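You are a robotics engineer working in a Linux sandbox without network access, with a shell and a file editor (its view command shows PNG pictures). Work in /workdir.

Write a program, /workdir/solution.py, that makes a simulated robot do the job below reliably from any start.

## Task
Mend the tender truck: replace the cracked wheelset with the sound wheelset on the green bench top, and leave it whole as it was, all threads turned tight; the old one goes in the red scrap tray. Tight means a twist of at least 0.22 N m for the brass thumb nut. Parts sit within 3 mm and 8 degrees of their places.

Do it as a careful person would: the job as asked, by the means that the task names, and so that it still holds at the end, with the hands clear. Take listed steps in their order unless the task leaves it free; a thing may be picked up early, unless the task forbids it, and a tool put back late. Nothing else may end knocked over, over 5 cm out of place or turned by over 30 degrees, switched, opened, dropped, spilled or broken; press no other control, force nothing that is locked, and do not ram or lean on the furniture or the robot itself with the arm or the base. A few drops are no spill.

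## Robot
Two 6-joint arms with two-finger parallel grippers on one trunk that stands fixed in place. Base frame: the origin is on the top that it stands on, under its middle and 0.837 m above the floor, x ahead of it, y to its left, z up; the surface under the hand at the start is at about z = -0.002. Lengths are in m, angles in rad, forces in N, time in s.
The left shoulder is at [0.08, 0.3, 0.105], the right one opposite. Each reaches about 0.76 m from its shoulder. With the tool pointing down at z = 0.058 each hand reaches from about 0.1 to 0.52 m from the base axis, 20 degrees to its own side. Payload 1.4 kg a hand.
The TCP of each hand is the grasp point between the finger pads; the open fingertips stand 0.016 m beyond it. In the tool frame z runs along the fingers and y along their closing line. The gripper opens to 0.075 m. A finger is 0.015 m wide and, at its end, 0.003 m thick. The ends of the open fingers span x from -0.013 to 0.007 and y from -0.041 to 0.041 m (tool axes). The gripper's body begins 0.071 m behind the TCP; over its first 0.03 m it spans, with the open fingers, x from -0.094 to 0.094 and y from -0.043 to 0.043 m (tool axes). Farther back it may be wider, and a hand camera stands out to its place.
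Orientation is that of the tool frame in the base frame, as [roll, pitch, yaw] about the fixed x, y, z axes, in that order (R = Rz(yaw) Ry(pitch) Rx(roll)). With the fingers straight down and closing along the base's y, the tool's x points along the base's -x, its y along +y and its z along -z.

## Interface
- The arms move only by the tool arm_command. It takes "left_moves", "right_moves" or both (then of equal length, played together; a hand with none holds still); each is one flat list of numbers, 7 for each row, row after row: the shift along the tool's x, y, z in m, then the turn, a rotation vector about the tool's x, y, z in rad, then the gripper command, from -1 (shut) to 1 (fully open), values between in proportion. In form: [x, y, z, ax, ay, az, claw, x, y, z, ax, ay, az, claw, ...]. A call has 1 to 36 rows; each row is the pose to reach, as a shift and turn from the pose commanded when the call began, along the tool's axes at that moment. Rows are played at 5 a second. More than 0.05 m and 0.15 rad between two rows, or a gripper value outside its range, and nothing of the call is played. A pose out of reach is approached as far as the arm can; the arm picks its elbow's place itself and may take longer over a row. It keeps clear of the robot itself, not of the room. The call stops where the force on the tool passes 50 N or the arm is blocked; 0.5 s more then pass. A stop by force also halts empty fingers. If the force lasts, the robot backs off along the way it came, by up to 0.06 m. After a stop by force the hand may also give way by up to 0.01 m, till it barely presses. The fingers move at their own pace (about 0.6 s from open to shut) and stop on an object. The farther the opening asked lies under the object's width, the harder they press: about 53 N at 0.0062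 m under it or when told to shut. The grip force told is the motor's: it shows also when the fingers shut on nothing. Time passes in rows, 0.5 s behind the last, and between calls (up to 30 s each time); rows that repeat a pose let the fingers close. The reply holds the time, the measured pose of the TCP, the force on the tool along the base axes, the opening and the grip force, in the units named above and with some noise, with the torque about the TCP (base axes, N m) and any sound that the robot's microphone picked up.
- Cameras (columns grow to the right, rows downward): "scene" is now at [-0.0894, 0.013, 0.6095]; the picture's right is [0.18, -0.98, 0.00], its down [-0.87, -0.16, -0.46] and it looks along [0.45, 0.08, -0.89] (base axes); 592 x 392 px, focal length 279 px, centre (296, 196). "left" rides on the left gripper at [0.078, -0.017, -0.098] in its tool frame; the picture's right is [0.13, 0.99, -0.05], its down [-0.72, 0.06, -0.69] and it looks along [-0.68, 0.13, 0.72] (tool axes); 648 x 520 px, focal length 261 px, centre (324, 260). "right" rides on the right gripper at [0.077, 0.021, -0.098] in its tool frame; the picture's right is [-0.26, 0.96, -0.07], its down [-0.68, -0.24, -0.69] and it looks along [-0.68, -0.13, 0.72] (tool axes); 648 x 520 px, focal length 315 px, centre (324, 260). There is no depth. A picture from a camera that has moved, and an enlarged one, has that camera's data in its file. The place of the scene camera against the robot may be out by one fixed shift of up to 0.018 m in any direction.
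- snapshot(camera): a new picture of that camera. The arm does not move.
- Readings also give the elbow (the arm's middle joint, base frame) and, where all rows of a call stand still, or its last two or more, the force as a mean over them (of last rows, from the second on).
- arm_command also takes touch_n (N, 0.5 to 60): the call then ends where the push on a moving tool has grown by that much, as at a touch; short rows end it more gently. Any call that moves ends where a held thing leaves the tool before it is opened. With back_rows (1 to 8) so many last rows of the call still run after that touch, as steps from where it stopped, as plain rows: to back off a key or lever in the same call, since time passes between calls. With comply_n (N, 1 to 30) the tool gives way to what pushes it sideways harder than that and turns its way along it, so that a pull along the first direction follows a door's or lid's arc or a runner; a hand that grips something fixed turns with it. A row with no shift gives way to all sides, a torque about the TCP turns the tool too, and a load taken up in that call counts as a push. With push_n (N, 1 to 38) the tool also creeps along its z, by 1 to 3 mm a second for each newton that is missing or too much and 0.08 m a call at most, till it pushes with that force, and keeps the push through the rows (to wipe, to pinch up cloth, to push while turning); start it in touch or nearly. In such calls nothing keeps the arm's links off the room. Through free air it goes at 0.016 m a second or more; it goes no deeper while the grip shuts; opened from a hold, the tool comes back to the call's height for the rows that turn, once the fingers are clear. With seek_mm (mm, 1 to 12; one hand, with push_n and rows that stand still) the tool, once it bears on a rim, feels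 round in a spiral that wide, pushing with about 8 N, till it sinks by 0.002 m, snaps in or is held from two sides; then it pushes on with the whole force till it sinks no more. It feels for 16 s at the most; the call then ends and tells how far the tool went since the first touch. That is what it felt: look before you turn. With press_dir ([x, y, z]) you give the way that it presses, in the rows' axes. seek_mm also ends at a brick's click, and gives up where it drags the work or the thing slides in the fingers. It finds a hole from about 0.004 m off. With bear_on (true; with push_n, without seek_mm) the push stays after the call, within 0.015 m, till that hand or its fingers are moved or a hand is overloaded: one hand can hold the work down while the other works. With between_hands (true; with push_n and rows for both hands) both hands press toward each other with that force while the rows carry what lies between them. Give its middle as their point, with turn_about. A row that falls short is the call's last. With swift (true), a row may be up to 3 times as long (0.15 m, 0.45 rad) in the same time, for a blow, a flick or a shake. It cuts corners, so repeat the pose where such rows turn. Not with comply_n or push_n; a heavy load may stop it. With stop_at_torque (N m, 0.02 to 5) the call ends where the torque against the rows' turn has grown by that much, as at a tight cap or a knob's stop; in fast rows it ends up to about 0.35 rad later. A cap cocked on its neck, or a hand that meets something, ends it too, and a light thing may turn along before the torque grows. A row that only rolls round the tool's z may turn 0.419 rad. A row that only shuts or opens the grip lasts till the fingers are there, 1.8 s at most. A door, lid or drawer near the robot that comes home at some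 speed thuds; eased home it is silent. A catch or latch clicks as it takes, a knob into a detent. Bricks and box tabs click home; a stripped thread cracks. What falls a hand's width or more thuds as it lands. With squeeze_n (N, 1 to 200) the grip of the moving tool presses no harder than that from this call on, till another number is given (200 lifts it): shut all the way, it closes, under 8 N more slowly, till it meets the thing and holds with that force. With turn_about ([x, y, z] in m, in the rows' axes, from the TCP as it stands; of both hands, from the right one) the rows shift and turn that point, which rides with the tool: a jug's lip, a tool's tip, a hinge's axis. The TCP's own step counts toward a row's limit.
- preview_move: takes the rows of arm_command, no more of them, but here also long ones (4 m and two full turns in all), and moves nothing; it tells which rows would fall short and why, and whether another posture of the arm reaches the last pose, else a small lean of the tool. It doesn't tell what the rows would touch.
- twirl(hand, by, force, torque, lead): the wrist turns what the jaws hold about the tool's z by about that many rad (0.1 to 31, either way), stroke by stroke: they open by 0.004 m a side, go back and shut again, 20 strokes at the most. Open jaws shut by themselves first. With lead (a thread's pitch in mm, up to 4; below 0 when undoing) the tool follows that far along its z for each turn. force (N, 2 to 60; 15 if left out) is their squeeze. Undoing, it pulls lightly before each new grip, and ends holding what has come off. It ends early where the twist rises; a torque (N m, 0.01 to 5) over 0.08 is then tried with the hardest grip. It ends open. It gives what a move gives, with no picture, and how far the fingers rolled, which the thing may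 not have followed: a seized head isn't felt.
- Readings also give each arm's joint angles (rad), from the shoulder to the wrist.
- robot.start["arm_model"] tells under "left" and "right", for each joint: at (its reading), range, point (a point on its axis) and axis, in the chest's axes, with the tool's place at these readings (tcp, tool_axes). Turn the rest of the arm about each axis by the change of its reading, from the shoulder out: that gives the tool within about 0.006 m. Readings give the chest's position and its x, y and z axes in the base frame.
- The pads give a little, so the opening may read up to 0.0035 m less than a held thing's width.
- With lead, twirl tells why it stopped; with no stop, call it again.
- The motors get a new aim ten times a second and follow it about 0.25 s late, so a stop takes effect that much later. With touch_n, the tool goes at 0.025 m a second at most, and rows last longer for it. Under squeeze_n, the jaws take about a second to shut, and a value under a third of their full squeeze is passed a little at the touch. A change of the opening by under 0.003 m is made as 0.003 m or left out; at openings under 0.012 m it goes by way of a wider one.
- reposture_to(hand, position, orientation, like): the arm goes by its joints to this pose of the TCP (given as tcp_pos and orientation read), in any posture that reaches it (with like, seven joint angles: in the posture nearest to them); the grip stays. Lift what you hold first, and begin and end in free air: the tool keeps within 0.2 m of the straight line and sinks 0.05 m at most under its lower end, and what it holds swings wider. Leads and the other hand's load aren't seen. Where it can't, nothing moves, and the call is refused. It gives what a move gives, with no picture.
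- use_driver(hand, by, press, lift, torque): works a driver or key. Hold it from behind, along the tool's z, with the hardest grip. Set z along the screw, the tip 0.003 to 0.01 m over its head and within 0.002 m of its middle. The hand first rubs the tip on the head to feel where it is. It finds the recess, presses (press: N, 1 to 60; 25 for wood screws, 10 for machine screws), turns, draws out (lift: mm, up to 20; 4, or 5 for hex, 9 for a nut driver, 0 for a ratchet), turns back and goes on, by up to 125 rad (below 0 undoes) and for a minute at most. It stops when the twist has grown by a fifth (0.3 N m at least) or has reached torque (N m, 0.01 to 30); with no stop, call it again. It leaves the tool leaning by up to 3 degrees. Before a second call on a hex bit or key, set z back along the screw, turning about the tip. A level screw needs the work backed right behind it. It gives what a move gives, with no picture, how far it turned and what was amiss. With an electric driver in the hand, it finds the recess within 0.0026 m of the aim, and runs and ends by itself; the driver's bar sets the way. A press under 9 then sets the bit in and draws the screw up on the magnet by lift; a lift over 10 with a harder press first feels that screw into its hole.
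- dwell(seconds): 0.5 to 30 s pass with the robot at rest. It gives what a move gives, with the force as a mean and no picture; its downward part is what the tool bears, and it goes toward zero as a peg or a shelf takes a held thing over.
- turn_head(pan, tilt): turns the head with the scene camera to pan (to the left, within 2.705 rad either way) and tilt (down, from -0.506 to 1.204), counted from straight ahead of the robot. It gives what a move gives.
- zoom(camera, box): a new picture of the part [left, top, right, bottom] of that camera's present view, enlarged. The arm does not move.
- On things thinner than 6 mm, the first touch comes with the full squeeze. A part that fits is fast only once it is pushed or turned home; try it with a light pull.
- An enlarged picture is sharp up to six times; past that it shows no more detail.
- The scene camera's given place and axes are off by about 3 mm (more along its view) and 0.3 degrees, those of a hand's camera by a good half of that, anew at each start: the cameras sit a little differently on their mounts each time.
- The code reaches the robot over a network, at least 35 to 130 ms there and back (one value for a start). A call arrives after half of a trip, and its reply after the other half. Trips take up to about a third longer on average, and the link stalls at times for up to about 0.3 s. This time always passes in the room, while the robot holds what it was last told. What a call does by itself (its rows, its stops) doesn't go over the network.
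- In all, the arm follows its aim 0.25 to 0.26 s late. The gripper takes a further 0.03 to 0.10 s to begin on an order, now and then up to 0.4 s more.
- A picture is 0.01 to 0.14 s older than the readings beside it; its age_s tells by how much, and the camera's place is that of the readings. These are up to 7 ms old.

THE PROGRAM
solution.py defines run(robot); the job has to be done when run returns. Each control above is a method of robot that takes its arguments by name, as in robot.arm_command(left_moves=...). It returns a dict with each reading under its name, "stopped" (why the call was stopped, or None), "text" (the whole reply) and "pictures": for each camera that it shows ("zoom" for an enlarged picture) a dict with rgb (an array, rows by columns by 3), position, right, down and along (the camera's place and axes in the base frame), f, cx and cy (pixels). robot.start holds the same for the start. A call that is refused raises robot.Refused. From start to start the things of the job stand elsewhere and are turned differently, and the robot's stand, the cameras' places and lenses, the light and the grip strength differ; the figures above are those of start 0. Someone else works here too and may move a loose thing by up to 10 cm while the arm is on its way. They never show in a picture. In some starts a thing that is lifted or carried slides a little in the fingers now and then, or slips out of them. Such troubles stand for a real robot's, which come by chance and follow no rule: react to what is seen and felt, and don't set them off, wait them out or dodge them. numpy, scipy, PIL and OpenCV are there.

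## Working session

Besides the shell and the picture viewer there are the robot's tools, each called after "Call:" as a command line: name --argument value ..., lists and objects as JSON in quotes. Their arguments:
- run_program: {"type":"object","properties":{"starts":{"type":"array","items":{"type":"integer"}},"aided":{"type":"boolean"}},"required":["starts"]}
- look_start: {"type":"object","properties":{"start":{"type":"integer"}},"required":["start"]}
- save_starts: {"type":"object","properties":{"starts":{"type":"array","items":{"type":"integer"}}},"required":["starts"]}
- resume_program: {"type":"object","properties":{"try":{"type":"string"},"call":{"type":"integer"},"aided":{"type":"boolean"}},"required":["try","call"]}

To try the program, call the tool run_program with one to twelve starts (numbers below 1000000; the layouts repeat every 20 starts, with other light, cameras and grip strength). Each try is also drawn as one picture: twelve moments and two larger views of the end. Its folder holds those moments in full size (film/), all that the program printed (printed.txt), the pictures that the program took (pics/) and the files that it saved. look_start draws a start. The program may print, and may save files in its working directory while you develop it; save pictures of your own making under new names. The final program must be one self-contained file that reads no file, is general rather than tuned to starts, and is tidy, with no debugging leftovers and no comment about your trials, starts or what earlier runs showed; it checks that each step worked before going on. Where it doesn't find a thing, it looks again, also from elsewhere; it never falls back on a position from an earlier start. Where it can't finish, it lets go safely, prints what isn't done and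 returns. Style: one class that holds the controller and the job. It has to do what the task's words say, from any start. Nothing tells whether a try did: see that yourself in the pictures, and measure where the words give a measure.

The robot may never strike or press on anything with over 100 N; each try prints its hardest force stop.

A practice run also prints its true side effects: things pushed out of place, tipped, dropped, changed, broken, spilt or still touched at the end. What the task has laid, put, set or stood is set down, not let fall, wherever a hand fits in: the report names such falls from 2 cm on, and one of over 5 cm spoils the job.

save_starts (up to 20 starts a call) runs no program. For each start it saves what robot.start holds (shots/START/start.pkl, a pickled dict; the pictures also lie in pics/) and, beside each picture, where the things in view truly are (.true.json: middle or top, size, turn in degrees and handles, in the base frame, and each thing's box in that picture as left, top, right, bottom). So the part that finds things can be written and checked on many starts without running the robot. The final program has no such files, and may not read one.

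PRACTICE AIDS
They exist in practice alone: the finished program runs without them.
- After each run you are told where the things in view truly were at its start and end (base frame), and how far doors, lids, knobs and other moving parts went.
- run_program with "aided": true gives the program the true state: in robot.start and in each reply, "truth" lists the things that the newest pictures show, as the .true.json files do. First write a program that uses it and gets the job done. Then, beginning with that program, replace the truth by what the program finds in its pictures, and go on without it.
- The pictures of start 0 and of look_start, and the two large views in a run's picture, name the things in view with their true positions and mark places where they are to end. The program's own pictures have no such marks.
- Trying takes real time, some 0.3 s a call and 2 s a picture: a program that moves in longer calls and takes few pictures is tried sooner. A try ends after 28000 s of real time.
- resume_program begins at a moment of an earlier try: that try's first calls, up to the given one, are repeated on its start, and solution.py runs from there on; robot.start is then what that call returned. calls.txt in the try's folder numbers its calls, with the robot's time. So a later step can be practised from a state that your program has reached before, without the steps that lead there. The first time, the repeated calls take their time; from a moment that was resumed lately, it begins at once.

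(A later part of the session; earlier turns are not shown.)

```bash
cd /workdir/dev && cat p2_find.py p3_motion.py
```

```text
    # ------------------------------------------------------------ finding things

    def set_up_head(self):
        """Aim the head at the bench, and place its camera by the robot's own base plates."""
        self.note(self.robot.turn_head(pan=0.0, tilt=1.1))
        self.lenses["scene"] = self.robot.snapshot(camera="scene")["pictures"]["scene"]
        self.place("scene camera", camera_pose(self.lenses["scene"]), None, doubt(11, 0.3))
        views = [self.view("scene", (0.06, side * 0.3, 0), 0.32) for side in SIDES]
        for view in views:
            red, green, blue = np.moveaxis(view.image, 2, 0)
            greenness = cv2.GaussianBlur((green - red) / (green + red + blue + 30), (0, 0), 0.7)
            view.image = np.dstack([600 * greenness.clip(0, np.percentile(greenness, 65))] * 3)
        before = self.belief()
        if min(self.fit(views, ["plates", "bench"]).values()) < 0.5:
            self.adopt(before)

    def bench_height(self):
        return self.world("bench")[2, 3]

    def from_above(self, view, height):
        """The colour masks of a view, laid on the bench grid at this height over the bench."""
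        points = BENCH_GRID + (self.bench_height() + height) * UP
        pixels = project(view.picture, carry(inverse(self.world(view.eye)), points))
        return colour_masks(cv2.remap(view.image, pixels.astype(np.float32), None, cv2.INTER_LINEAR))

    def find_truck(self):
        """Find the truck in its jig: a wooden oblong on the green that bears out the model."""
        top = self.from_above(self.view("scene"), 0.02)
        offsets = np.stack(np.meshgrid(*[np.arange(-64, 65) * CELL] * 2, indexing="ij"), axis=-1)
        headings, scores = np.arange(-180, 0, 5) * DEG, []
        for heading in headings:
            beyond = (np.abs(offsets @ pose(turn=heading * UP)[:2, :2]) - (0.115, 0.055)).max(2)
            inner, ring = beyond < 0, (beyond > 0.005) & (beyond < 0.025)
            scores.append(cv2.filter2D(np.float32(top.warm & ~top.red), -1, inner / inner.sum())
                          + cv2.filter2D(np.float32(top.green), -1, 0.6 * ring / ring.sum()))
        best, headings = np.max(scores, axis=0), headings[np.argmax(scores, axis=0)]
        before = self.belief()
        for _ in range(5):
            cell = np.unravel_index(best.argmax(), best.shape)
            best[np.linalg.norm(BENCH_GRID - BENCH_GRID[cell], axis=2) < 0.02] = 0
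            self.place("jig", pose(BENCH_GRID[cell], headings[cell] * UP), "bench",
                       doubt((8, 8, 0.3), (0, 0, 3)))
            for name in self.seats:
                self.seat(name)
            close = self.view("scene", self.spot("truck", (0, 0, -20))[:3, 3], 0.3)
            shares = self.fit([close], ["jig", *self.seats])
            if min(shares["jig"], shares["keeper"]) > 0.7:
                return self.pick_out_cracked(close)
            self.adopt(before)
        return False

    def redness(self, view, name):
        """The share of a wheelset's visible treads that is painted red."""
        rim = spokes(np.array([0, 1, 0]), 22.5, 40)
        treads = np.vstack([rim + (0, side * 37, 0) for side in SIDES])
        return self.colour_share(view, carry(self.world(name), treads * self.size(name)), "red")

    def colour_share(self, view, points, colour):
        points = points[~self.hidden(view, points)]
        pixels = project(view.picture, carry(inverse(self.world(view.eye)), points))
        mask = getattr(colour_masks(view.image), colour)
        pixels = np.round(pixels).astype(int)
        pixels = pixels[((pixels >= 0) & (pixels < mask.shape[::-1])).all(1)]
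        return mask[pixels[:, 1], pixels[:, 0]].sum() / max(len(pixels), 1)

    def pick_out_cracked(self, view):
        """The cracked wheelset is the one with red bands."""
        lead = self.redness(view, "cracked") - self.redness(view, "sound")
        if lead < 0:
            for table in (self.frames, self.seats):
                table["cracked"], table["sound"] = table["sound"], table["cracked"]
        self.seats["spare"] = self.seats["cracked"]
        return abs(lead) > 0.1

    def find_tray(self):
        """Find the red tray; its frame lies on its floor, with y along its length."""
        red = np.uint8(self.from_above(self.view("scene"), 0.015).red)
        red = cv2.morphologyEx(red, cv2.MORPH_OPEN, np.ones((5, 5), np.uint8))
        patches = cv2.findContours(red, cv2.RETR_EXTERNAL, cv2.CHAIN_APPROX_SIMPLE)[0]
        patch = max(patches, key=cv2.contourArea, default=None)
        if patch is None or cv2.contourArea(patch) * CELL**2 < 0.008:
            return False
        corners = cv2.boxPoints(cv2.minAreaRect(patch))[:, ::-1] * CELL + BENCH_GRID[0, 0, :2]
        across = min(np.diff(corners, axis=0), key=np.linalg.norm)
        self.place("tray", pose((*corners.mean(0), 0.004), np.arctan2(*across[::-1]) * UP), "bench",
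                   doubt(0, 0))
        return True

    def survey(self):
        """Map where the bench is bare, and where nothing stands on it that may be tall."""
        view = self.view("scene")
        floor = self.from_above(view, 0)
        coarse = BENCH_GRID[2::4, 2::4] + self.bench_height() * UP
        known = self.hidden(view, coarse.reshape(-1, 3)).reshape(coarse.shape[:2])
        known = np.kron(cv2.dilate(np.uint8(known), np.ones((3, 3), np.uint8)), np.ones((4, 4))) > 0
        tray = cv2.dilate(np.uint8(floor.red), np.ones((9, 9), np.uint8)) > 0
        self.bare_room = room_within(floor.green)
        self.low_room = room_within(floor.green | tray | known)

    def loose_things(self, near):
        """The middles of the wooden or brass things on the green, nearest first."""
        top = self.from_above(self.view("scene"), 0.02)
        count, labels, stats, _ = cv2.connectedComponentsWithStats(np.uint8(top.warm))
        middles = []
        for label in range(1, count):
            blob = labels == label
            ring = (cv2.dilate(np.uint8(blob), np.ones((7, 7), np.uint8)) > 0) & ~blob
            if 2e-4 < stats[label, 4] * CELL**2 < 0.02 and top.green[ring].mean() > 0.25:
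                middles.append(BENCH_GRID[blob].mean(0) + (self.bench_height() + 0.02) * UP)
        return sorted(middles, key=lambda middle: np.linalg.norm(middle - near))

    def hunt(self, name, middle):
        """Look for a part that lies near a point; tell how well the best place for it fits."""
        view = self.view("scene", middle, 0.26)
        maps = edge_maps(view.image)
        rows, columns = np.nonzero(colour_masks(view.image).warm[::4, ::4])
        if not len(rows):
            return 0.0
        camera = self.world(view.eye)
        centres = 4.0 * np.c_[columns, rows]
        rays = np.c_[(centres - project(view.picture, UP)) / view.picture["f"], np.ones(len(rows))]
        rays = rays @ camera[:3, :3].T
        guesses = []
        level = self.bench_height() + HANDLING[name].height * self.size(name)
        spots = camera[:3, 3] + rays * (level - camera[2, 3]) / rays[:, 2:]
        for turn in HANDLING[name].turns:
            self.place(name, pose((*middle[:2], level), turn * DEG * UP), None, doubt(0, 0))
            samples = self.outline(view, [name])
            if len(samples.points) < 12:
                continue
            origin = project(view.picture, carry(inverse(camera), self.world(name)[:3, 3]))
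            support = edge_support(maps, centres[:, None] + samples.pixels - origin,
                                   samples.normals, samples.weights, 2.5)
            support[np.linalg.norm((spots - middle)[:, :2], axis=1) > 0.05] = 0
            guesses.append((support.max(), pose(spots[support.argmax()], turn * DEG * UP)))
        before, fits = self.belief(), []
        for _, guess in sorted(guesses, key=lambda g: -g[0])[:3]:
            self.adopt(before)
            self.place(name, inverse(self.world("bench")) @ guess, "bench", HANDLING[name].play)
            fits.append((self.fit([view], [name])[name], self.belief()))
        share, belief = max(fits, key=lambda f: f[0], default=(0.0, before))
        self.adopt(belief)
        return share

    def find(self, name, near):
        """Search the bench for a part, beginning near a point."""
        before = self.belief()
        for middle in self.loose_things(near)[:6]:
            if self.hunt(name, middle) > 0.6:
                return True
            self.adopt(before)
        return False

    # ------------------------------------------------------------ moving
    # A target is a pose that the hand is truly to have; an aim is one in terms of its readings.

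    def note(self, reply):
        self.reading = reply
        for hand in HANDS:
            self.follow(hand, self.read_pose(hand))
        return reply

    def aim_for(self, hand, target):
        true, read = self.world(hand), self.arms[hand].read
        return pose((target + read - true)[:3, 3], (read @ inverse(true) @ target)[:3, :3])

    def reachable(self, hand, aim):
        """The aim, leaned as little as it takes to reach it, and the joints' angles there."""
        chain = self.arms[hand].chain
        axis = unit(np.cross(aim[:3, 3] - chain.points[0], UP))
        for lean in np.r_[0:6, 6:20:2, 20:70:4, -5:-30:-5] * DEG:
            leaned = pose(aim[:3, 3], (pose(turn=lean * axis) @ aim)[:3, :3])
            angles = joint_angles(chain, leaned)
            if angles is not None:
                return leaned, angles
        raise RuntimeError(f"the {hand} hand cannot reach its next place")

    def command(self, hand, rows, **options):
        """Play rows of an aim and a claw value each; tell whether the hand went all the way."""
        arm = self.arms[hand]
        for first in range(0, len(rows), 36):
            batch, moves = rows[first:first + 36], []
            for aim, claw in batch:
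                step = inverse(arm.aim) @ aim
                moves += [round(float(value), 7) for value in (*step[:3, 3], *turn_of(step), claw)]
            reply = self.note(self.robot.arm_command(**{hand + "_moves": moves}, **options))
            arm.aim, arm.claw = batch[-1]
            if reply["stopped"] or "out of reach" in reply["text"]:
                arm.aim = arm.read
                return False
        return True

    def play(self, hand, aims, stride=0.012):
        """Move through these aims in straight lines."""
        arm, rows = self.arms[hand], []
        for start, end in zip([arm.aim, *aims], aims):
            count = 1 + int(max(np.linalg.norm((end - start)[:3, 3]) / stride,
                                angle_between(start, end) / 0.12))
            rows += [(between(start, end, (k + 1) / count), arm.claw) for k in range(count)]
        return self.command(hand, rows)

    def rise(self, hand, height, stride=0.006):
        self.play(hand, [self.reachable(hand, raised(self.arms[hand].aim, height))[0]], stride)

    def settle(self, hand, target):
        """Come to rest at the target, with a fading wiggle that frees the joints of their friction."""
        aim, angles = self.reachable(hand, self.aim_for(hand, target))
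        wiggle = [forward(self.arms[hand].chain, angles + 2.6 * (-0.8) ** k * DEAD_BANDS)[0]
                  for k in range(7)]
        self.play(hand, [aim, *wiggle, aim])

    def travel(self, hand, target, height=0.125):
        """Go up, across with the tool this high over the bench, and down to the target."""
        arm, legs = self.arms[hand], []
        for aim in (arm.aim, self.aim_for(hand, target)):
            climb = max(0, self.bench_height() + height - aim[2, 3])
            legs.append([self.reachable(hand, raised(aim, rise))
                         for rise in np.linspace(0, climb, 1 + int(np.ceil(climb / 0.02)))])
        start, end = (leg[-1][1] for leg in legs)
        up, down = ([aim for aim, _ in leg] for leg in legs)
        count = 2 + int(np.abs(end - start).max() / 0.1)
        across = [forward(arm.chain, angles)[0] for angles in np.linspace(start, end, count)]
        if not self.play(hand, up[1:] + across + down[::-1], 0.03):
            raise RuntimeError(f"the {hand} hand was held up on its way")

    def set_grip(self, hand, gap, squeeze=200):
        self.command(hand, [(self.arms[hand].aim, claw_for(gap))], squeeze_n=squeeze)
        return self.reading[hand + "_finger_gap"]

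    def withdraw(self, hand):
        """Take a hand to its resting place, high up before its shoulder."""
        shoulder = self.arms[hand].chain.points[0]
        rest = grip_pose((0.27, 1.06 * shoulder[1], 0.165), 0, 8 * DEG)
        if np.linalg.norm((rest - self.world(hand))[:3, 3]) > 0.02:
            self.travel(hand, rest, 0.15)
```

```bash
cd /workdir/dev && cat p4_job.py dbg.py
```

```text
    # ------------------------------------------------------------ choosing grips and places

    def jaw_gap(self, name):
        """The opening with which the fingers pass a part."""
        return HANDLING[name].width * self.size(name) + 0.014

    def level_pose(self, name):
        """A part's pose without the turn that its round shape leaves free."""
        frame = self.world(name)
        if name == "keeper":
            return frame
        if name == "nut":
            return pose(frame[:3, 3])
        axle = frame[:3, 1]
        ahead = unit(np.cross(axle, UP))
        return pose(frame[:3, 3], np.c_[ahead, axle, np.cross(ahead, axle)])

    def workable(self, hand, target, name):
        """Whether the hand can move straight up and down at this pose, clear of other things."""
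        aim = self.aim_for(hand, target)
        for rise in (HANDLING[name].lift * self.size(name) + 0.003, -0.004):
            if joint_angles(self.arms[hand].chain, raised(aim, rise), 0.06) is None:
                return False
        points = carry(target, gripper_underside(self.jaw_gap(name)))
        for other in self.frames.keys() & SHAPES.keys() - {name}:
            local = carry(inverse(self.world(other)), [*points, points[0] + 10 * UP]) / self.size(other)
            if hidden_by(SHAPES[other], local[:-1], local[-1], 6).any():
                return False
        low = points[:, 2] < self.bench_height() + 0.11
        return grid_values(self.low_room, points[low]).min(initial=1) > 0

    def places(self, name, where):
        """The poses that a part may be given in the truck, the tray or on the bench, with costs."""
        part, size = HANDLING[name], self.size(name)
        if where == "truck":
            turns = [0] if name == "keeper" else part.headings
            poses = [pose(np.multiply(self.seats[name], size), turn * DEG * UP) for turn in turns]
            return np.array(poses), np.zeros(len(turns))
        turns = np.arange(0, 360, 30) * DEG
        along = heading_of(self.world("truck")) if where == "bench" else 0
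        poses = np.array([pose(part.height * size * UP, (along + turn) * UP) for turn in turns])
        costs = np.sin(turns) ** 2 * (name != "nut")
        if where == "tray":
            return poses, 2 * costs
        spots = BENCH_GRID[::6, ::6].reshape(-1, 3)
        poses = np.array([pose(spot) for spot in spots])[:, None] @ poses
        spine = np.einsum("stij,kj->stki", poses[..., :3, :], np.c_[np.multiply(part.spine, size),
                                                                   np.ones(len(part.spine))])
        room = grid_values(self.bare_room, spine).min(2)
        distance = np.linalg.norm((spots - self.world("truck")[:3, 3])[:, :2], axis=1)
        costs = costs + 10 * distance[:, None] + 80 * (0.06 - room).clip(0)
        free = (room > 0.036) & (np.linalg.norm(spots, axis=1) > 0.12)[:, None]
        return poses[free], costs[free]

    def choose(self, name, where, grips):
        """The cheapest plan for these grips (cost, hand, pose on the part) that works, or None."""
        poses, costs = self.places(name, where)
        goals = self.world(where) @ poses
        totals = np.array([cost + costs + strain(self.arms[hand].chain, goals @ grip)
                           for cost, hand, grip in grips])
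        for index in np.argsort(totals, axis=None)[:min(600, np.isfinite(totals).sum())]:
            which, place = divmod(index, len(poses))
            _, hand, grip = grips[which]
            if self.workable(hand, goals[place] @ grip, name):
                return SimpleNamespace(name=name, where=where, place=poses[place], hand=hand, grip=grip)
        return None

    def plan(self, name, where):
        """Choose a hand, a grip and a place; on the bench, if no grip serves all the way."""
        part, source, grips = HANDLING[name], self.level_pose(name), []
        for hand, tips, heading, tilt in product(HANDS, part.tips, part.headings, (0, 8, 16, 24, 32)):
            tips = np.multiply(tips, self.size(name)) + 5 * MM * np.sin(tilt * DEG) * UP
            grip = grip_pose(tips, heading * DEG, tilt * DEG)
            cost = strain(self.arms[hand].chain, source @ grip) + tilt / 16
            if np.isfinite(cost) and self.workable(hand, source @ grip, name):
                grips.append((cost, hand, grip))
        plan = self.choose(name, where, grips) or self.choose(name, "bench", grips)
        if plan is None:
            raise RuntimeError(f"no hand can take the {name} from where it lies")
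        return plan

    # ------------------------------------------------------------ handling parts

    def look(self, hand, where, play=1):
        """Fit the truck or a loose part, and what the hand holds, to new pictures of two cameras."""
        root = "jig" if "jig" in self.lineage(where) else where
        names = [name for name in self.frames if name in SHAPES and {root, hand} & set(self.lineage(name))]
        views = [self.view("scene", self.spot(where)[:3, 3] - 0.01 * UP, 0.27), self.view(hand)]
        before, fits = self.belief(), []
        for play in (1, 4):
            self.adopt(before)
            for name in names:
                frame = self.frames[name]
                if frame.parent in ("jig", "truck"):
                    self.seat(name, play)
                elif name != "jig":
                    deviation = HELD_PLAY if frame.parent == hand else HANDLING[name].play
                    self.place(name, frame.pose, frame.parent, play * deviation)
            self.loosen(hand, (play - 1) * doubt(1, 0.3))
            fits.append((self.fit(views, names), self.belief()))
            if all(fits[-1][0][name] > 0.62 for name in names if name in HANDLING):
                break
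        shares, belief = max(fits, key=lambda fit: sum(fit[0].values()))
        self.adopt(belief)
        return shares

    def watch(self, hand, name, where=None):
        """Look, and make sure that a part still is where it is taken to be."""
        held = self.frames[name].parent == hand
        if held and not self.grips(hand, name):
            raise LookupError(f"the {name} is not between the fingers")
        where = where or ("truck" if self.frames[name].parent == "truck" else name)
        if self.look(hand, where)[name] < 0.5:
            raise LookupError(f"the {name} is not where it was")

    def grips(self, hand, name):
        slack = self.reading[hand + "_finger_gap"] - HANDLING[name].width * self.size(name)
        return -0.006 < slack < 0.003

    def pick(self, plan):
        """Take hold of the part and lift it out of its place."""
        name, hand = plan.name, plan.hand
        self.arms[hand].claw = claw_for(self.jaw_gap(name))
        self.travel(hand, raised(self.level_pose(name) @ plan.grip, 0.04))
        self.watch(hand, name)
        self.play(hand, [self.reachable(hand, self.aim_for(hand, raised(self.level_pose(name) @ plan.grip, 0.018)))[0]])
        self.watch(hand, name)
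        for _ in range(3):
            self.settle(hand, self.level_pose(name) @ plan.grip)
            self.watch(hand, name)
            if np.linalg.norm((self.level_pose(name) @ plan.grip - self.world(hand))[:3, 3]) < 1.6 * MM:
                break
        self.set_grip(hand, 0)
        if not self.grips(hand, name):
            raise LookupError(f"the fingers missed the {name}")
        where = "truck" if self.frames[name].parent == "truck" else name
        self.place(name, inverse(plan.grip), hand, HELD_PLAY)
        self.rise(hand, HANDLING[name].lift * self.size(name) + 0.003, 0.003)
        self.watch(hand, name, where)

    def hand_for(self, plan):
        """The hand's pose that brings the part to its place, as it now sits in the fingers."""
        return self.world(plan.where) @ plan.place @ inverse(self.frames[plan.name].pose)

    def carry_to(self, plan, rise):
        hang = 0.035 if HANDLING[plan.name].height else 0.003
        self.travel(plan.hand, raised(self.hand_for(plan), rise), 0.115 + hang)

    def set_down(self, plan):
        """Lower the part until the bench or the tray bears it."""
        arm = self.arms[plan.hand]
        self.carry_to(plan, 0.025)
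        self.watch(plan.hand, plan.name)
        self.play(plan.hand, [self.aim_for(plan.hand, raised(self.hand_for(plan), 0.002))])
        for _ in range(8):
            height = arm.read[2, 3]
            self.rise(plan.hand, -0.003)
            if height - arm.read[2, 3] < 1.2 * MM and (arm.read - arm.aim)[2, 3] > 4 * MM:
                self.play(plan.hand, [arm.read])
                return
        raise LookupError(f"the {plan.name} met nothing to stand on")

    def insert(self, plan):
        """Feel the part into its seat on the truck, looking after every step."""
        name, hand = plan.name, plan.hand
        hover = HANDLING[name].lift * self.size(name)
        self.carry_to(plan, hover + 0.01)
        self.watch(hand, name, "truck")
        trim = np.zeros(3)
        for attempt in range(12):
            stray = np.r_[self.random.normal(0, 0.2 * MM * min(attempt // 2, 4), 2), 0]
            for _ in range(3):
                self.settle(hand, pose(trim + stray + hover * UP) @ self.hand_for(plan))
                self.watch(hand, name, "truck")
                miss = (self.world("truck") @ plan.place - self.world(name))[:3, 3] + stray + hover * UP
                trim = (trim + 0.7 * miss).clip(-2 * MM, 2 * MM)
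                if np.linalg.norm(miss[:2]) < 0.6 * MM:
                    break
            height = hover
            while True:
                self.play(hand, [raised(self.arms[hand].aim, (self.arms[hand].read - self.arms[hand].aim)[2, 3]
                                        - min(height + 0.004, 0.01))], 0.002)
                self.watch(hand, name, "truck")
                sunk_from, height = height, (self.world(name) - self.world("truck") @ plan.place)[2, 3]
                if height < 1.5 * MM:
                    self.play(hand, [self.arms[hand].read])
                    return
                if sunk_from - height < 4 * MM:
                    break
            hover = height + 0.003
        raise RuntimeError(f"the {name} does not go into its seat")

    def let_go(self, plan):
        self.set_grip(plan.hand, self.jaw_gap(plan.name))
        self.place(plan.name, plan.place, plan.where, doubt(0, 0))
        self.rise(plan.hand, 0.025)
        self.watch(plan.hand, plan.name)

    def move(self, name, where):
        """Bring a part to the bench, the tray or its seat."""
        for _ in range(6):
            self.survey()
            plan = self.plan(name, where)
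            for hand in HANDS:
                if hand != plan.hand:
                    self.withdraw(hand)
            self.pick(plan)
            if plan.where == "truck":
                self.insert(plan)
            else:
                self.set_down(plan)
            self.let_go(plan)
            if plan.where == where:
                return
import pickle, time, traceback, builtins
OUT=open('out.txt','w',buffering=1)
def log(*a): OUT.write(' '.join(map(str,a))+'\n')
def mm(v): return np.round(np.asarray(v)*1e3,1).tolist()
def dg(v): return np.round(np.asarray(v)/DEG,1).tolist()
class Spy:
    def __init__(s,r):
        s.r=r;s.start=r.start;s.Refused=r.Refused;s.n=0;s.m=None;s.tape=[('start',{},s.strip(r.start))];s.truth=r.start.get('truth');s.npic=0
    def strip(s,r): return {**r,'pictures':{c:{k:v for k,v in p.items() if k!='rgb'} for c,p in r.get('pictures',{}).items()}}
    def __getattr__(s,name):
        def f(**k):
            s.n+=1
            try: r=getattr(s.r,name)(**k)
            except s.Refused as e: log(s.n,name,'REFUSED',e);raise
            s.tape.append((name,k,s.strip(r)))
            if r.get('truth'):s.truth=r['truth']
            if r.get('pictures'): s.npic+=1
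            h=k.get('hand') or ('left' if 'left_moves' in k else 'right' if 'right_moves' in k else None)
            if h and h+'_tcp_pos' in r:
                extra=[l for l in r['text'].split('\n') if not l.startswith(('left_','right_','chest','head','time','left joints allow','right joints allow'))]
                mv=k.get(h+'_moves');o={a:(np.round(b,3).tolist()) for a,b in k.items() if 'moves' not in a and a!='hand'}
                want=''
                if mv and s.m: want='n%d aim%s'%(len(mv)//7,mm(carry(s.m.arms[h].aim,mv[-7:-4])))
                log(s.n,'%.0fs'%r['time'],name[:5],h[0],want,o or '','at',mm(r[h+'_tcp_pos']),'F',r[h+'_ft_force'],'Tz',r[h+'_ft_torque'][2],'gap',mm(r[h+'_finger_gap']),r[h+'_gripper_force'],'q',np.round(r[h+'_joint angles'][4:7:2],2).tolist(),r['stopped'] or '',extra or '')
            return r
        return f
class Dbg(TruckMender):
    DRAW=True
    def fit(s,views,names):
        q=super().fit(views,names)
        log('   fit@%d'%s.robot.n,'+'.join(v.camera for v in views),' '.join('%s=%.2f'%x for x in q.items()),'s=%.4f'%s.scale)
        if s.DRAW:
            for i,v in enumerate(views): cv2.imwrite('f%03d_%d%s.jpg'%(s.robot.n,i,v.camera[0]),s.draw(v,names),[1,85])
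        return q
    def draw(s,v,names,z=1.5):
        o=s.outline(v,names);im=cv2.resize(v.picture['rgb'][...,::-1],None,fx=z,fy=z,interpolation=cv2.INTER_CUBIC)
        if len(o.points)>1:
            for u,n,a in zip(o.pixels,o.normals,nearest_edges(v.image,o.pixels,o.normals,1)[2]):
                t=n[::-1]*[1,-1]*1.2
                p,q=[tuple(np.round(((u+k*t+.5)*z-.5)*16).astype(int).tolist()) for k in(-1,1)]
                cv2.line(im,p,q,(255,255,0) if a>0.4 else (255,0,255),1,cv2.LINE_AA,4)
        return im
    def tell(s,*names):
        key={'nut':'thumb nut','keeper':'keeper plate','cracked':'cracked wheelset','spare':'sound wheelset','sound':'sound wheelset','truck':'walnut tender truck'}
        for n in names:
            p=s.spot(n,(0,0,{'nut':7.5,'keeper':4.5,'truck':-14.5}.get(n,0)))[:3,3]
            c=[t for t in s.robot.truth or [] if key[n] in t['name'] and 'centre' in t]
            R=s.relative(n,'truck');line=['   ',n,'in truck',mm(R[:3,3]),dg(turn_of(R))]
            if c:
                t=min(c,key=lambda t:np.linalg.norm(t['centre']-p));line+=['| true',t['centre'],t['yaw'],t['tilt'],'err',mm(p-t['centre'])]
                if n=='truck':line+=['scale %.4f true %.4f'%(s.scale,t['size'][0]/.176),'bench',mm(s.bench_height()),[t['foot_top_z'][0] for t in s.robot.truth if 'leaflet' in t['name']][:1]]
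            log(*line)
    def rel(s,n,h):
        R=s.relative(n,h);log('   ',n,'in',h,mm(R[:3,3]),dg(turn_of(R@pose(turn=(0,np.pi,0)))),'hand err',mm((s.world(h)-s.arms[h].read)[:3,3]),dg(turn_of(s.world(h)@inverse(s.arms[h].read))))
    def save(s):
        pickle.dump({k:v for k,v in vars(s).items() if k!='robot'},open('state%d.pkl'%s.robot.n,'wb'));log('   SAVED',s.robot.n)
RESUME=None
def run(robot):
    spy=Spy(robot);t=time.time()
    try:
        if RESUME:
            m=Dbg.__new__(Dbg);vars(m).update(pickle.load(open('/workdir/runs/%s/state%d.pkl'%RESUME,'rb')));m.robot=spy;spy.n=RESUME[1]
            for n,f in m.frames.items():
                if n in SHAPES:f.shape=SHAPES[n]
        else: m=Dbg(spy)
        spy.m=m;trial(m)
    except Exception: log(traceback.format_exc());print('EXC',traceback.format_exc()[-200:])
    log('real %.0f s'%(time.time()-t));pickle.dump(spy.tape,open('tape.pkl','wb'))
```

```bash
cd /workdir/dev && cat x3.py x4.py replay.py kin.py o.sh; cat t7.py; ls ../runs
```

```text
RESUME=('008_start1',102)
def trial(m):
    h='right';a=m.arms[h];p=m.world('nut')[:3,3]
    v=p-a.chain.points[0];hd=np.arctan2(v[1],v[0])
    names=['jig','truck',*m.seats]
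    T=lambda d:grip_pose(m.spot('nut',(0,0,3))[:3,3],hd+d)
    def look():
        m.loosen('nut',doubt((.1,.1,1),0));m.loosen('truck',doubt((.5,.5,.5),(.3,.2,.3)));m.loosen('keeper',doubt((.3,.3,0),(0,0,.5)))
        m.fit([m.view(h),m.view('scene',p,0.26)],names);m.rel('nut',h);m.tell('nut');log('   truck',mm(m.relative('truck','jig')[:3,3]))
    def rows(L,**o):
        r=m.note(m.robot.arm_command(**{h+'_moves':[float(x) for z,t,c in L for x in(0,0,z,0,0,t,c)]},**o))
        a.aim=a.read if r['stopped'] else a.aim@pose((0,0,L[-1][0]),(0,0,L[-1][1]));a.claw=L[-1][2]
    m.settle(h,T(-1.2));m.set_grip(h,0.036,squeeze_n=200);op=a.claw
    for i in range(26):
        m.settle(h,T(-1.2),.0012)
        rows([(0,0,-1)]+[(-.0004*k/6,-.4*k,-1) for k in range(1,7)]+[(-.0035,-2.4,-1)])
        z0=m.relative('nut','truck')[2,3]
        look()
        if m.relative('nut','truck')[2,3]>z0+.0015 or z0>.0195:break
        rows([(.0031,0,-1),(.0031,0,op)]+[(.0031,.4*k,op) for k in range(1,7)])
        look();m.save()
    m.save()
RESUME=('009_start1',280)
def trial(m):
    old=pickle.load(open('/workdir/runs/008_start1/state28.pkl','rb'));h='right';a=m.arms[h]
    H=m.world(h);m.frames,m.cov,m.scale=old['frames'],old['cov'],old['scale'];m.place(h,H,None,doubt(2,1))
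    for n,f in m.frames.items():
        if n in SHAPES:f.shape=SHAPES[n]
    m.seats['truck']=(0,0,JIG_DEPTH);m.seats['nut']=(0,0,15.5)
    p=m.world('nut')[:3,3];v=p-a.chain.points[0];hd=np.arctan2(v[1],v[0])-1
    def look(n,w='truck'):
        m.look(h,w);m.rel(n,h);m.tell(n)
    def take(n):
        m.set_grip(h,0);m.attach(n,h,doubt(1,1));look(n)
    def park(n,xy,hd,gap):
        R=m.relative(n,h);z={'nut':3,'keeper':1.5}[n]*MM
        T=grip_pose((*xy,m.bench_height()+z),hd)
        m.travel(h,raised(T,.012));look(n,n)
        m.glide(h,raised(T,-.008),.002,touch_n=3);look(n,n)
        m.set_grip(h,gap);m.attach(n,'bench',doubt(1,1));m.glide(h,raised(T,.04));look(n,n)
    look('nut');m.settle(h,grip_pose(m.spot('nut',(0,0,3))[:3,3],hd));look('nut');take('nut')
    m.glide(h,raised(m.world(h),.008),.003);look('nut')
    m.glide(h,raised(m.world(h),.012),.005);look('nut')
    m.glide(h,raised(m.world(h),.012),.005);look('nut');m.view(h,m.spot('truck',(0,0,19))[:3,3],.06)
    park('nut',(.16,-.1),hd+.5,.04);m.save()
    T=lambda:grip_pose(m.spot('keeper',(0,0,1.5))[:3,3],heading_of(m.world('keeper'))+np.pi)
    a.claw=.7;m.travel(h,raised(T(),.04));look('keeper');m.view(h,m.spot('truck',(0,0,15))[:3,3],.06)
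    m.settle(h,raised(T(),.012),.002);look('keeper');m.settle(h,T());look('keeper');take('keeper')
    m.glide(h,raised(m.world(h),.010),.003);look('keeper')
    m.glide(h,raised(m.world(h),.016),.003);look('keeper')
    park('keeper',(.16,.02),np.pi/2,.064);m.save()
    a.claw=1
    for d,z,y in((0,.05,0),(-.9,.05,0),(-1.7,.05,0),(-1.7,.04,-.05),(.7,.05,0)):
        m.travel(h,grip_pose(m.spot('truck')[:3,3]+(0,y,z),np.pi/2+d));m.look(h,'truck');m.view(h,m.spot('truck',(0,0,5))[:3,3],.12)
    m.withdraw(h);m.view('scene');m.fit([m.view('scene',p,.26)],['jig','truck','cracked','sound']);m.view('scene',m.spot('truck')[:3,3],.1);m.save()
# offline access to a run: load(run) -> tape with pictures; state(run,n) -> Dbg object; view(m,tape,n)
import pickle,glob,os,sys
os.makedirs('/tmp/rp',exist_ok=True);os.chdir('/tmp/rp')
exec(open('/workdir/dev/sol.py').read());exec(open('/workdir/dev/dbg.py').read())
def log(*a):print(*a)
def load(run):
    d=glob.glob('/workdir/runs/%s*'%run)[0];tape=pickle.load(open(d+'/tape.pkl','rb'))
    files=[f for f in sorted(glob.glob(d+'/pics/*.png'),key=lambda f:int(os.path.basename(f).split('_')[0])) if '/000_' not in f]
    k=0 if os.path.exists(d+'/pics/000_scene.png') else len(tape[0][2]['pictures'])
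    for i,(n,a,r) in enumerate(tape):
        for c,p in r['pictures'].items():
            if i==0:p['file']=d+'/pics/000_%s.png'%c
            elif k<len(files):p['file']=files[k];k+=1
    return tape
def pic(p):
    return {**p,'rgb':cv2.imread(p['file'])[...,::-1].copy()}
class Fake:
    Refused=Exception;n=0;truth=None
    def zoom(s,**k):return {'pictures':{'zoom':s.p}}
    def snapshot(s,camera):return {'pictures':{camera:s.p}}
def state(run,n):
    d=glob.glob('/workdir/runs/%s*'%run)[0]
    m=Dbg.__new__(Dbg);vars(m).update(pickle.load(open(d+'/state%d.pkl'%n,'rb')));m.robot=Fake()
    for k,f in m.frames.items():
        if k in SHAPES:f.shape=SHAPES[k]
    return m
def fresh(tape):
    F=Fake();r=tape[0][2];F.start={**r,'pictures':{c:pic(p) for c,p in r['pictures'].items()}};return Dbg(F)
def view(m,tape,n,off=0):
    for j in range(n-off,-1,-1):
        if 'left_tcp_pos' in tape[j][2]:
            if m.reading is not tape[j][2]: m.note(tape[j][2])
            break
    name,a,r=tape[n-off];m.robot.p=pic(list(r['pictures'].values())[0]);m.robot.n=n;m.robot.truth=r.get('truth')
    return m.view(a['camera'])
import numpy as np,pickle,json
from scipy.spatial.transform import Rotation as Rot
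from base0 import down
class Kin:
    def __init__(s,m,chest):
        s.idx=[i for i,a in enumerate(m['axis']) if np.linalg.norm(a)>0.5]
        s.at=np.array(m['at'])[s.idx]; s.rng=np.array(m['range'])[s.idx]
        s.pt=np.array(m['point'])[s.idx]+chest; s.ax=np.array(m['axis'])[s.idx]; s.ax/=np.linalg.norm(s.ax,axis=1)[:,None]
        s.tcp=np.array(m['tcp'])+chest; s.R=Rot.from_matrix(np.array(m['tool_axes']).T).as_matrix()
    def fk(s,q):
        R=np.eye(3);t=np.zeros(3);P=[];A=[]
        Rs=Rot.from_rotvec(s.ax*(q-s.at)[:,None]).as_matrix()
        for i in range(6):
            P.append(R@s.pt[i]+t);A.append(R@s.ax[i])
            t=t+R@(s.pt[i]-Rs[i]@s.pt[i]);R=R@Rs[i]
        p=R@s.tcp+t;A=np.array(A)
        return p,R@s.R,np.vstack([np.cross(A,p-np.array(P)).T,A.T])
    def ik(s,p,R,q=None):
        q=s.at.copy() if q is None else q.copy()
        for it in range(80):
            a,B,J=s.fk(q)
            e=np.r_[p-a,0.3*Rot.from_matrix(R@B.T).as_rotvec()];J[3:]*=0.3
            if np.linalg.norm(e)<2e-4: return q
            d=J.T@np.linalg.solve(J@J.T+1e-5*np.eye(6),e); d*=min(1,0.4/abs(d).max())
            q=np.clip(q+d,s.rng[:,0],s.rng[:,1])
        return None
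def truth(s):
    T={}
    for c in ['scene','left','right']:
        for t in json.load(open(f'/workdir/shots/{s}/pics/000_{c}.true.json'))['things']:
            if 'centre' in t:
                n=t['name']
                if n=='sound wheelset' and t['centre'][2]<0.038:n='spare'
                T[n]=t
    return T
if __name__=='__main__':
    L=pickle.load(open('/workdir/runs/004_start0/log.pkl','rb'))
    for i in (3,6,9,12): print(L[i][2]['right_joint angles'])
    for s in range(20):
        d=pickle.load(open(f'/workdir/shots/{s}/start.pkl','rb'));T=truth(s)
        n=np.array(T['brass thumb nut']['centre']);out=f'{s:2d} {n}'
        for h in('left','right'):
            K=Kin(d['arm_model'][h],d['chest position'])
            v=n-K.pt[0];az=np.degrees(np.arctan2(v[1],v[0]))
            out+=f' | {h} d={np.hypot(*v[:2]):.3f} az={az:4.0f}'
            for f in (az,0,np.sign(az)*90,az-np.sign(az)*60,az-np.sign(az)*90,az-np.sign(az)*115):
                best=-9;q=None
                for dz in np.arange(-0.05,0.16,0.01):
                    q=K.ik(n+[0,0,dz],down(f),q)
                    if q is None:break
                    best=dz*100
                out+=f' {best:3.0f}'
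        print(out)
#!/bin/bash
cat /workdir/runs/$1*/out.txt | sed 's/arm_c //; s/, / /g; s/^ *//' | cut -c1-${2:-190}
exec(open('replay.py').read())
T=load('008');m=fresh(T);h='right';a=m.arms[h];aim=a.aim;pq=pa=None
def ik(P):
    q=joint_angles(a.chain,P,-.3)
    for _ in range(2):
        t,p,x=forward(a.chain,q);q=q+np.linalg.solve(np.hstack([np.cross(x,t[:3,3]-p),x]).T,np.r_[(P-t)[:3,3],turn_of(P@inverse(t))])
    return q
f=lambda v:' '.join('%6.1f'%x for x in v*1e3)
for i,(n,k,r) in enumerate(T):
    if h+'_moves' in k:
        mv=k[h+'_moves'];aim=aim@pose(mv[-7:-4],mv[-4:-1]);m.reading=r;q,qa=ik(m.read_pose(h)),ik(aim)
        if pq is not None and i<66:print('%3d'%i,'cmd',f(qa-pa),'| moved',f(q-pq),'| off',f(q-qa))
        pq,pa=q,qa
002_start1
003_start0
004_start0
005_start0
005_start4
005_start7
006_start2
007_start1
008_start1
009_start1
010_start1
011_start1
011_start2
011_start4
```

View /workdir/start0/pics/000_scene.png

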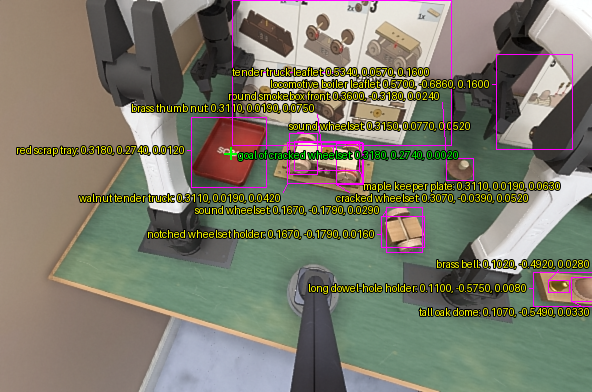

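```bash
cd /workdir/runs && ls 010_start1 010_start1/pics | head -120; cat ../dev/mont.py; ../dev/o.sh 010 170 | head -70
```

```text
010_start1:
calls.txt
f282_0s.jpg
f282_1r.jpg
f290_0s.jpg
f290_1r.jpg
f293_0s.jpg
f293_1r.jpg
f296_0s.jpg
f296_1r.jpg
f299_0s.jpg
f299_1r.jpg
f302_0s.jpg
f302_1r.jpg
f306_0s.jpg
f306_1r.jpg
f309_0s.jpg
f309_1r.jpg
f313_0s.jpg
f313_1r.jpg
f316_0s.jpg
f316_1r.jpg
f320_0s.jpg
f320_1r.jpg
f327_0s.jpg
f327_1r.jpg
f330_0s.jpg
f330_1r.jpg
f333_0s.jpg
f333_1r.jpg
f336_0s.jpg
f336_1r.jpg
f339_0s.jpg
f339_1r.jpg
f342_0s.jpg
f342_1r.jpg
f346_0s.jpg
f346_1r.jpg
f349_0s.jpg
f349_1r.jpg
f353_0s.jpg
f353_1r.jpg
f357_0s.jpg
f357_1r.jpg
f361_0s.jpg
f361_1r.jpg
f365_0s.jpg
f365_1r.jpg
f369_0s.jpg
film
film.png
out.txt
pics
printed.txt
solution.py
state313.pkl
state346.pkl
state370.pkl
tape.pkl

010_start1/pics:
316_zoom.json
316_zoom.png
317_zoom.json
317_zoom.png
318_right.json
318_right.png
326_zoom.json
326_zoom.png
327_right.json
327_right.png
329_zoom.json
329_zoom.png
330_right.json
330_right.png
332_zoom.json
332_zoom.png
333_right.json
333_right.png
335_zoom.json
335_zoom.png
336_right.json
336_right.png
338_zoom.json
338_zoom.png
339_right.json
339_right.png
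340_zoom.json
340_zoom.png
342_zoom.json
342_zoom.png
343_right.json
343_right.png
346_zoom.json
346_zoom.png
347_right.json
347_right.png
350_zoom.json
350_zoom.png
351_right.json
351_right.png
353_zoom.json
353_zoom.png
354_right.json
354_right.png
355_zoom.json
355_zoom.png
357_zoom.json
357_zoom.png
358_right.json
358_right.png
364_zoom.json
364_zoom.png
365_right.json
365_right.png
368_zoom.json
368_zoom.png
369_right.json
369_right.png
371_zoom.json
import sys,cv2,numpy as np
# usage: mont.py out cols scale files...
out,cols,sc=sys.argv[1],int(sys.argv[2]),float(sys.argv[3])
ims=[cv2.imread(f) for f in sys.argv[4:]]
H=max(i.shape[0] for i in ims);W=max(i.shape[1] for i in ims)
L=[]
for f,i in zip(sys.argv[4:],ims):
    c=np.zeros((H,W,3),np.uint8);c[:i.shape[0],:i.shape[1]]=i
    c=cv2.resize(c,None,fx=sc,fy=sc,interpolation=cv2.INTER_AREA if sc<1 else cv2.INTER_CUBIC)
    p=f.split('/');cv2.putText(c,(p[1] if len(p)>2 else '')+' '+p[-1][:-4],(3,12),0,0.42,(0,255,255),1)
    L.append(c)
while len(L)%cols:L.append(np.zeros_like(L[0]))
cv2.imwrite(out,np.vstack([np.hstack(L[i:i+cols]) for i in range(0,len(L),cols)]))
fit@282 scene+right jig=0.87 truck=0.63 nut=0.81 keeper=0.92 cracked=0.73 sound=0.75 s=0.9818
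nut in right [-0.6 -0.4 20.7] [0.3 0.2 73.2] hand err [0.9 -7.5 -0.8] [-2.4 1.1 -2.0]
nut in truck [-0.1 0.1 15.6] [-0.1 -0.0 -0.0] | true [0.284 -0.043 0.073] 170.0 0 err [-2.0 0.1 4.2]
283 282s r n2 aim[281.1 -35.3 89.6]  at [281.1 -36.8 89.3] F [-1.8 -2.0 -0.6] Tz -0.05 gap 36.5 0.1 q [1.19 0.87]  
284 283s r n1 aim[281.0 -34.2 89.9]  at [281.6 -35.7 90.7] F [-0.4 -1.5 -0.4] Tz 0.0 gap 36.5 0.0 q [1.2 0.87]  
285 284s r n1 aim[280.6 -33.9 89.0]  at [281.0 -35.2 90.4] F [-1.6 -1.6 0.3] Tz 0.01 gap 36.5 0.0 q [1.19 0.88]  
286 284s r n1 aim[280.7 -34.0 88.4]  at [280.7 -35.0 90.6] F [-0.3 -0.9 0.3] Tz 0.02 gap 36.5 0.1 q [1.19 0.88]  
287 285s r n1 aim[281.0 -34.3 87.6]  at [281.1 -34.9 90.4] F [0.6 -1.2 1.5] Tz -0.02 gap 36.5 0.1 q [1.19 0.88]  
288 286s r n1 aim[280.9 -34.6 87.0]  at [281.7 -34.5 89.8] F [0.3 0.2 0.7] Tz 0.04 gap 36.5 0.1 q [1.19 0.88]  
fit@290 scene+right jig=0.84 truck=0.60 nut=0.81 keeper=0.93 cracked=0.75 sound=0.76 s=0.9818
nut in right [1.4 -0.3 19.8] [0.2 -0.2 83.8] hand err [1.7 -8.6 -0.1] [-2.4 1.1 -2.2]
nut in truck [-0.1 0.1 15.6] [-0.1 -0.0 -0.0] | true [0.284 -0.043 0.073] 170.0 0 err [-2.1 0.1 4.2]
291 288s r n1 aim[280.9 -34.6 87.0]  at [281.7 -34.7 89.8] F [0.4 0.1 0.1] Tz 0.01 gap 24.6 50.0 q [1.19 0.88]  
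fit@293 scene+right jig=0.85 truck=0.61 nut=0.86 keeper=0.93 cracked=0.75 sound=0.75 s=0.9818
nut in right [1.1 0.1 20.1] [0.4 0.0 83.8] hand err [1.6 -8.3 -0.2] [-2.4 1.1 -2.2]
nut in truck [-0.4 0.1 15.3] [-0.5 0.0 -0.0] | true [0.284 -0.043 0.073] 170.0 0 err [-2.0 0.5 3.9]
294 290s r n4 aim[281.4 -34.5 97.8]  at [281.4 -35.3 96.2] F [-1.7 -1.2 -0.8] Tz 0.01 gap 24.6 49.6 q [1.22 0.88]  
fit@296 scene+right jig=0.86 truck=0.61 nut=0.88 keeper=0.92 cracked=0.77 sound=0.75 s=0.9818
nut in right [0.8 0.1 20.4] [0.3 0.1 83.8] hand err [1.5 -7.7 -0.5] [-2.4 1.1 -2.1]
nut in truck [-0.0 0.2 21.3] [-0.6 -0.1 -0.1] | true [0.283 -0.043 0.079] 170.0 0 err [-1.0 0.1 3.8]
297 292s r n3 aim[281.3 -35.4 108.3]  at [281.3 -35.9 105.0] F [0.0 -0.4 -1.5] Tz 0.02 gap 24.6 49.8 q [1.26 0.88]  
fit@299 scene+right jig=0.87 truck=0.61 nut=0.84 keeper=0.92 cracked=0.77 sound=0.77 s=0.9818
nut in right [0.7 0.1 20.6] [0.3 0.2 83.8] hand err [1.5 -7.4 -0.3] [-2.4 1.1 -2.1]
nut in truck [0.2 0.2 29.9] [-0.7 -0.1 -0.1] | true [0.283 -0.043 0.088] 170.0 0 err [-1.0 -0.2 3.2]
300 294s r n2 aim[281.1 -35.9 116.8]  at [281.3 -35.5 115.3] F [-1.9 -1.2 -1.4] Tz 0.01 gap 24.6 49.6 q [1.3 0.88]  
fit@302 scene+right jig=0.86 truck=0.62 nut=0.80 keeper=0.90 cracked=0.77 sound=0.78 s=0.9817
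nut in right [0.5 0.0 20.9] [0.3 0.2 83.8] hand err [1.9 -7.3 -0.5] [-2.4 1.1 -2.2]
nut in truck [0.0 0.8 39.8] [-0.7 -0.1 -0.1] | true [0.283 -0.043 0.098] 170.0 0 err [-0.5 0.0 3.1]
304 298s r n11 aim[158.1 -92.7 31.6]  at [159.1 -90.4 33.6] F [-0.4 0.6 1.1] Tz -0.07 gap 24.6 50.0 q [0.9 0.62]  
fit@306 scene+right nut=0.92 s=0.9817
nut in right [0.3 -0.1 20.9] [-0.2 -0.4 83.8] hand err [3.4 -11.0 0.6] [-2.6 -0.3 -2.2]
nut in truck [64.0 -119.8 -41.7] [1.5 -0.3 28.9] | true [0.163 -0.101 0.016] -161.0 1 err [-1.0 -0.3 4.2]
307 300s r n11 aim[156.6 -89.0 10.4] {'touch_n': 3} at [158.2 -90.4 23.2] F [2.0 0.4 1.0] Tz 0.02 gap 24.6 50.0 q [0.86 0.62] stopped in row 7 (right hand): the force on 
fit@309 scene+right nut=0.94 s=0.9817
nut in right [0.2 -0.1 21.0] [-0.4 -0.8 83.8] hand err [3.6 -11.0 0.7] [-2.6 -0.3 -2.2]
nut in truck [64.6 -119.8 -51.9] [1.7 -0.4 28.9] | true [0.163 -0.103 0.006] -161.0 1 err [-1.0 1.1 4.2]
310 302s r n1 aim[158.2 -90.4 23.2]  at [158.3 -90.8 23.3] F [-0.7 0.4 0.5] Tz 0.01 gap 39.7 0.1 q [0.86 0.61]  
311 303s r n3 aim[156.4 -89.0 58.4]  at [155.2 -90.5 56.1] F [-0.4 -0.3 -1.9] Tz -0.05 gap 39.7 0.0 q [1.02 0.61]  
fit@313 scene+right nut=0.88 s=0.9817
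nut in right [-3.3 -3.1 55.7] [-1.3 -2.6 83.9] hand err [2.4 -9.2 2.4] [-2.5 -0.1 -2.1]
nut in truck [64.4 -121.2 -51.9] [1.5 -0.3 28.8] | true [0.163 -0.103 0.003] -161.0 0 err [-2.2 1.3 7.2]
SAVED 313
314 308s r n18 aim[279.4 -33.9 109.7]  at [278.9 -34.6 111.5] F [0.2 2.8 1.4] Tz -0.01 gap 63.5 0.0 q [1.31 -0.62]  
fit@316 scene+right jig=0.91 truck=0.61 keeper=0.90 cracked=0.70 sound=0.76 s=0.9817
keeper in right [-0.5 -4.7 56.7] [0.4 -2.4 179.6] hand err [-0.4 -9.3 -0.4] [-2.6 0.8 -2.0]
keeper in truck [0.1 -0.2 -0.1] [0.0 0.0 -0.1] | true [0.284 -0.043 0.055] -92.0 0 err [-2.1 0.0 4.0]
318 310s r n3 aim[282.3 -33.7 84.5]  at [281.8 -34.2 84.4] F [0.1 0.1 0.7] Tz -0.02 gap 63.5 0.2 q [1.2 -0.63]  
fit@320 scene+right jig=0.92 truck=0.56 keeper=0.88 cracked=0.70 sound=0.74 s=0.9817
keeper in right [-0.5 -1.2 30.1] [0.5 -2.1 179.6] hand err [-0.4 -9.6 0.0] [-2.6 0.9 -2.0]
keeper in truck [0.1 -0.1 -0.1] [-0.0 0.0 -0.0] | true [0.284 -0.043 0.055] -92.0 0 err [-2.0 0.0 3.9]
321 312s r n2 aim[282.4 -33.4 71.9]  at [282.6 -33.4 73.0] F [-0.9 0.0 0.1] Tz -0.03 gap 63.5 0.1 q [1.16 -0.63]  
322 313s r n1 aim[282.2 -33.3 71.1]  at [281.4 -34.1 71.0] F [-3.4 -2.7 -0.9] Tz -0.03 gap 63.5 0.1 q [1.15 -0.63]  
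323 314s r n1 aim[283.0 -32.7 71.8]  at [281.5 -34.2 70.9] F [-1.3 -1.3 -0.5] Tz -0.03 gap 63.5 0.1 q [1.15 -0.63]  
324 314s r n1 aim[283.7 -32.0 72.6]  at [282.6 -33.4 71.3] F [-1.3 -2.2 -0.6] Tz 0.01 gap 63.5 0.1 q [1.16 -0.63]  
325 315s r n1 aim[283.6 -32.0 73.1]  at [282.4 -33.3 71.4] F [-1.1 -1.3 -0.4] Tz 0.0 gap 63.5 0.1 q [1.16 -0.63]  
fit@327 scene+right jig=0.91 truck=0.54 keeper=0.90 cracked=0.70 sound=0.53 s=0.9817
keeper in right [0.0 0.2 17.3] [0.3 -1.7 179.6] hand err [0.2 -9.8 0.2] [-2.7 1.0 -2.2]
keeper in truck [0.1 -0.1 -0.1] [0.0 -0.0 -0.2] | true [0.284 -0.043 0.055] -92.0 0 err [-2.0 0.0 4.0]
328 318s r n1 aim[283.6 -32.0 73.1]  at [282.6 -32.7 71.6] F [-0.3 0.9 0.3] Tz 0.01 gap 44.7 49.9 q [1.16 -0.63]  
fit@330 scene+right jig=0.92 truck=0.59 keeper=0.92 cracked=0.71 sound=0.77 s=0.9817
keeper in right [0.3 0.0 17.1] [0.5 -1.1 179.8] hand err [0.3 -10.0 0.1] [-2.8 0.9 -2.2]
keeper in truck [0.2 0.1 0.3] [-0.5 -0.2 -0.3] | true [0.284 -0.043 0.056] -92.0 0 err [-1.6 0.0 3.3]
331 320s r n3 aim[282.4 -32.7 82.0]  at [281.3 -33.1 78.1] F [-3.5 -4.9 -2.1] Tz 0.04 gap 44.7 49.5 q [1.19 -0.64]  
fit@333 scene+right jig=0.92 truck=0.61 keeper=0.89 cracked=0.71 sound=0.77 s=0.9817
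keeper in right [0.2 -0.0 17.1] [0.1 -1.2 179.8] hand err [0.1 -9.6 -0.1] [-2.9 0.7 -2.2]
keeper in truck [0.1 -1.0 7.2] [-0.8 -0.2 -0.1] | true [0.283 -0.043 0.062] -92.0 1 err [-1.6 0.1 4.0]
334 322s r n5 aim[281.7 -33.0 94.7]  at [281.4 -33.3 93.3] F [2.9 2.0 -0.3] Tz 0.03 gap 44.7 50.0 q [1.25 -0.64]  
fit@336 scene+right jig=0.90 truck=0.55 keeper=0.93 cracked=0.71 sound=0.75 s=0.9817
keeper in right [0.3 -0.1 17.2] [0.7 -0.8 179.9] hand err [0.0 -9.3 -0.2] [-2.8 0.7 -2.1]
keeper in truck [0.4 -0.7 21.9] [-1.6 -0.5 -0.2] | true [0.283 -0.043 0.077] -92.0 1 err [-1.6 -0.2 3.6]
```

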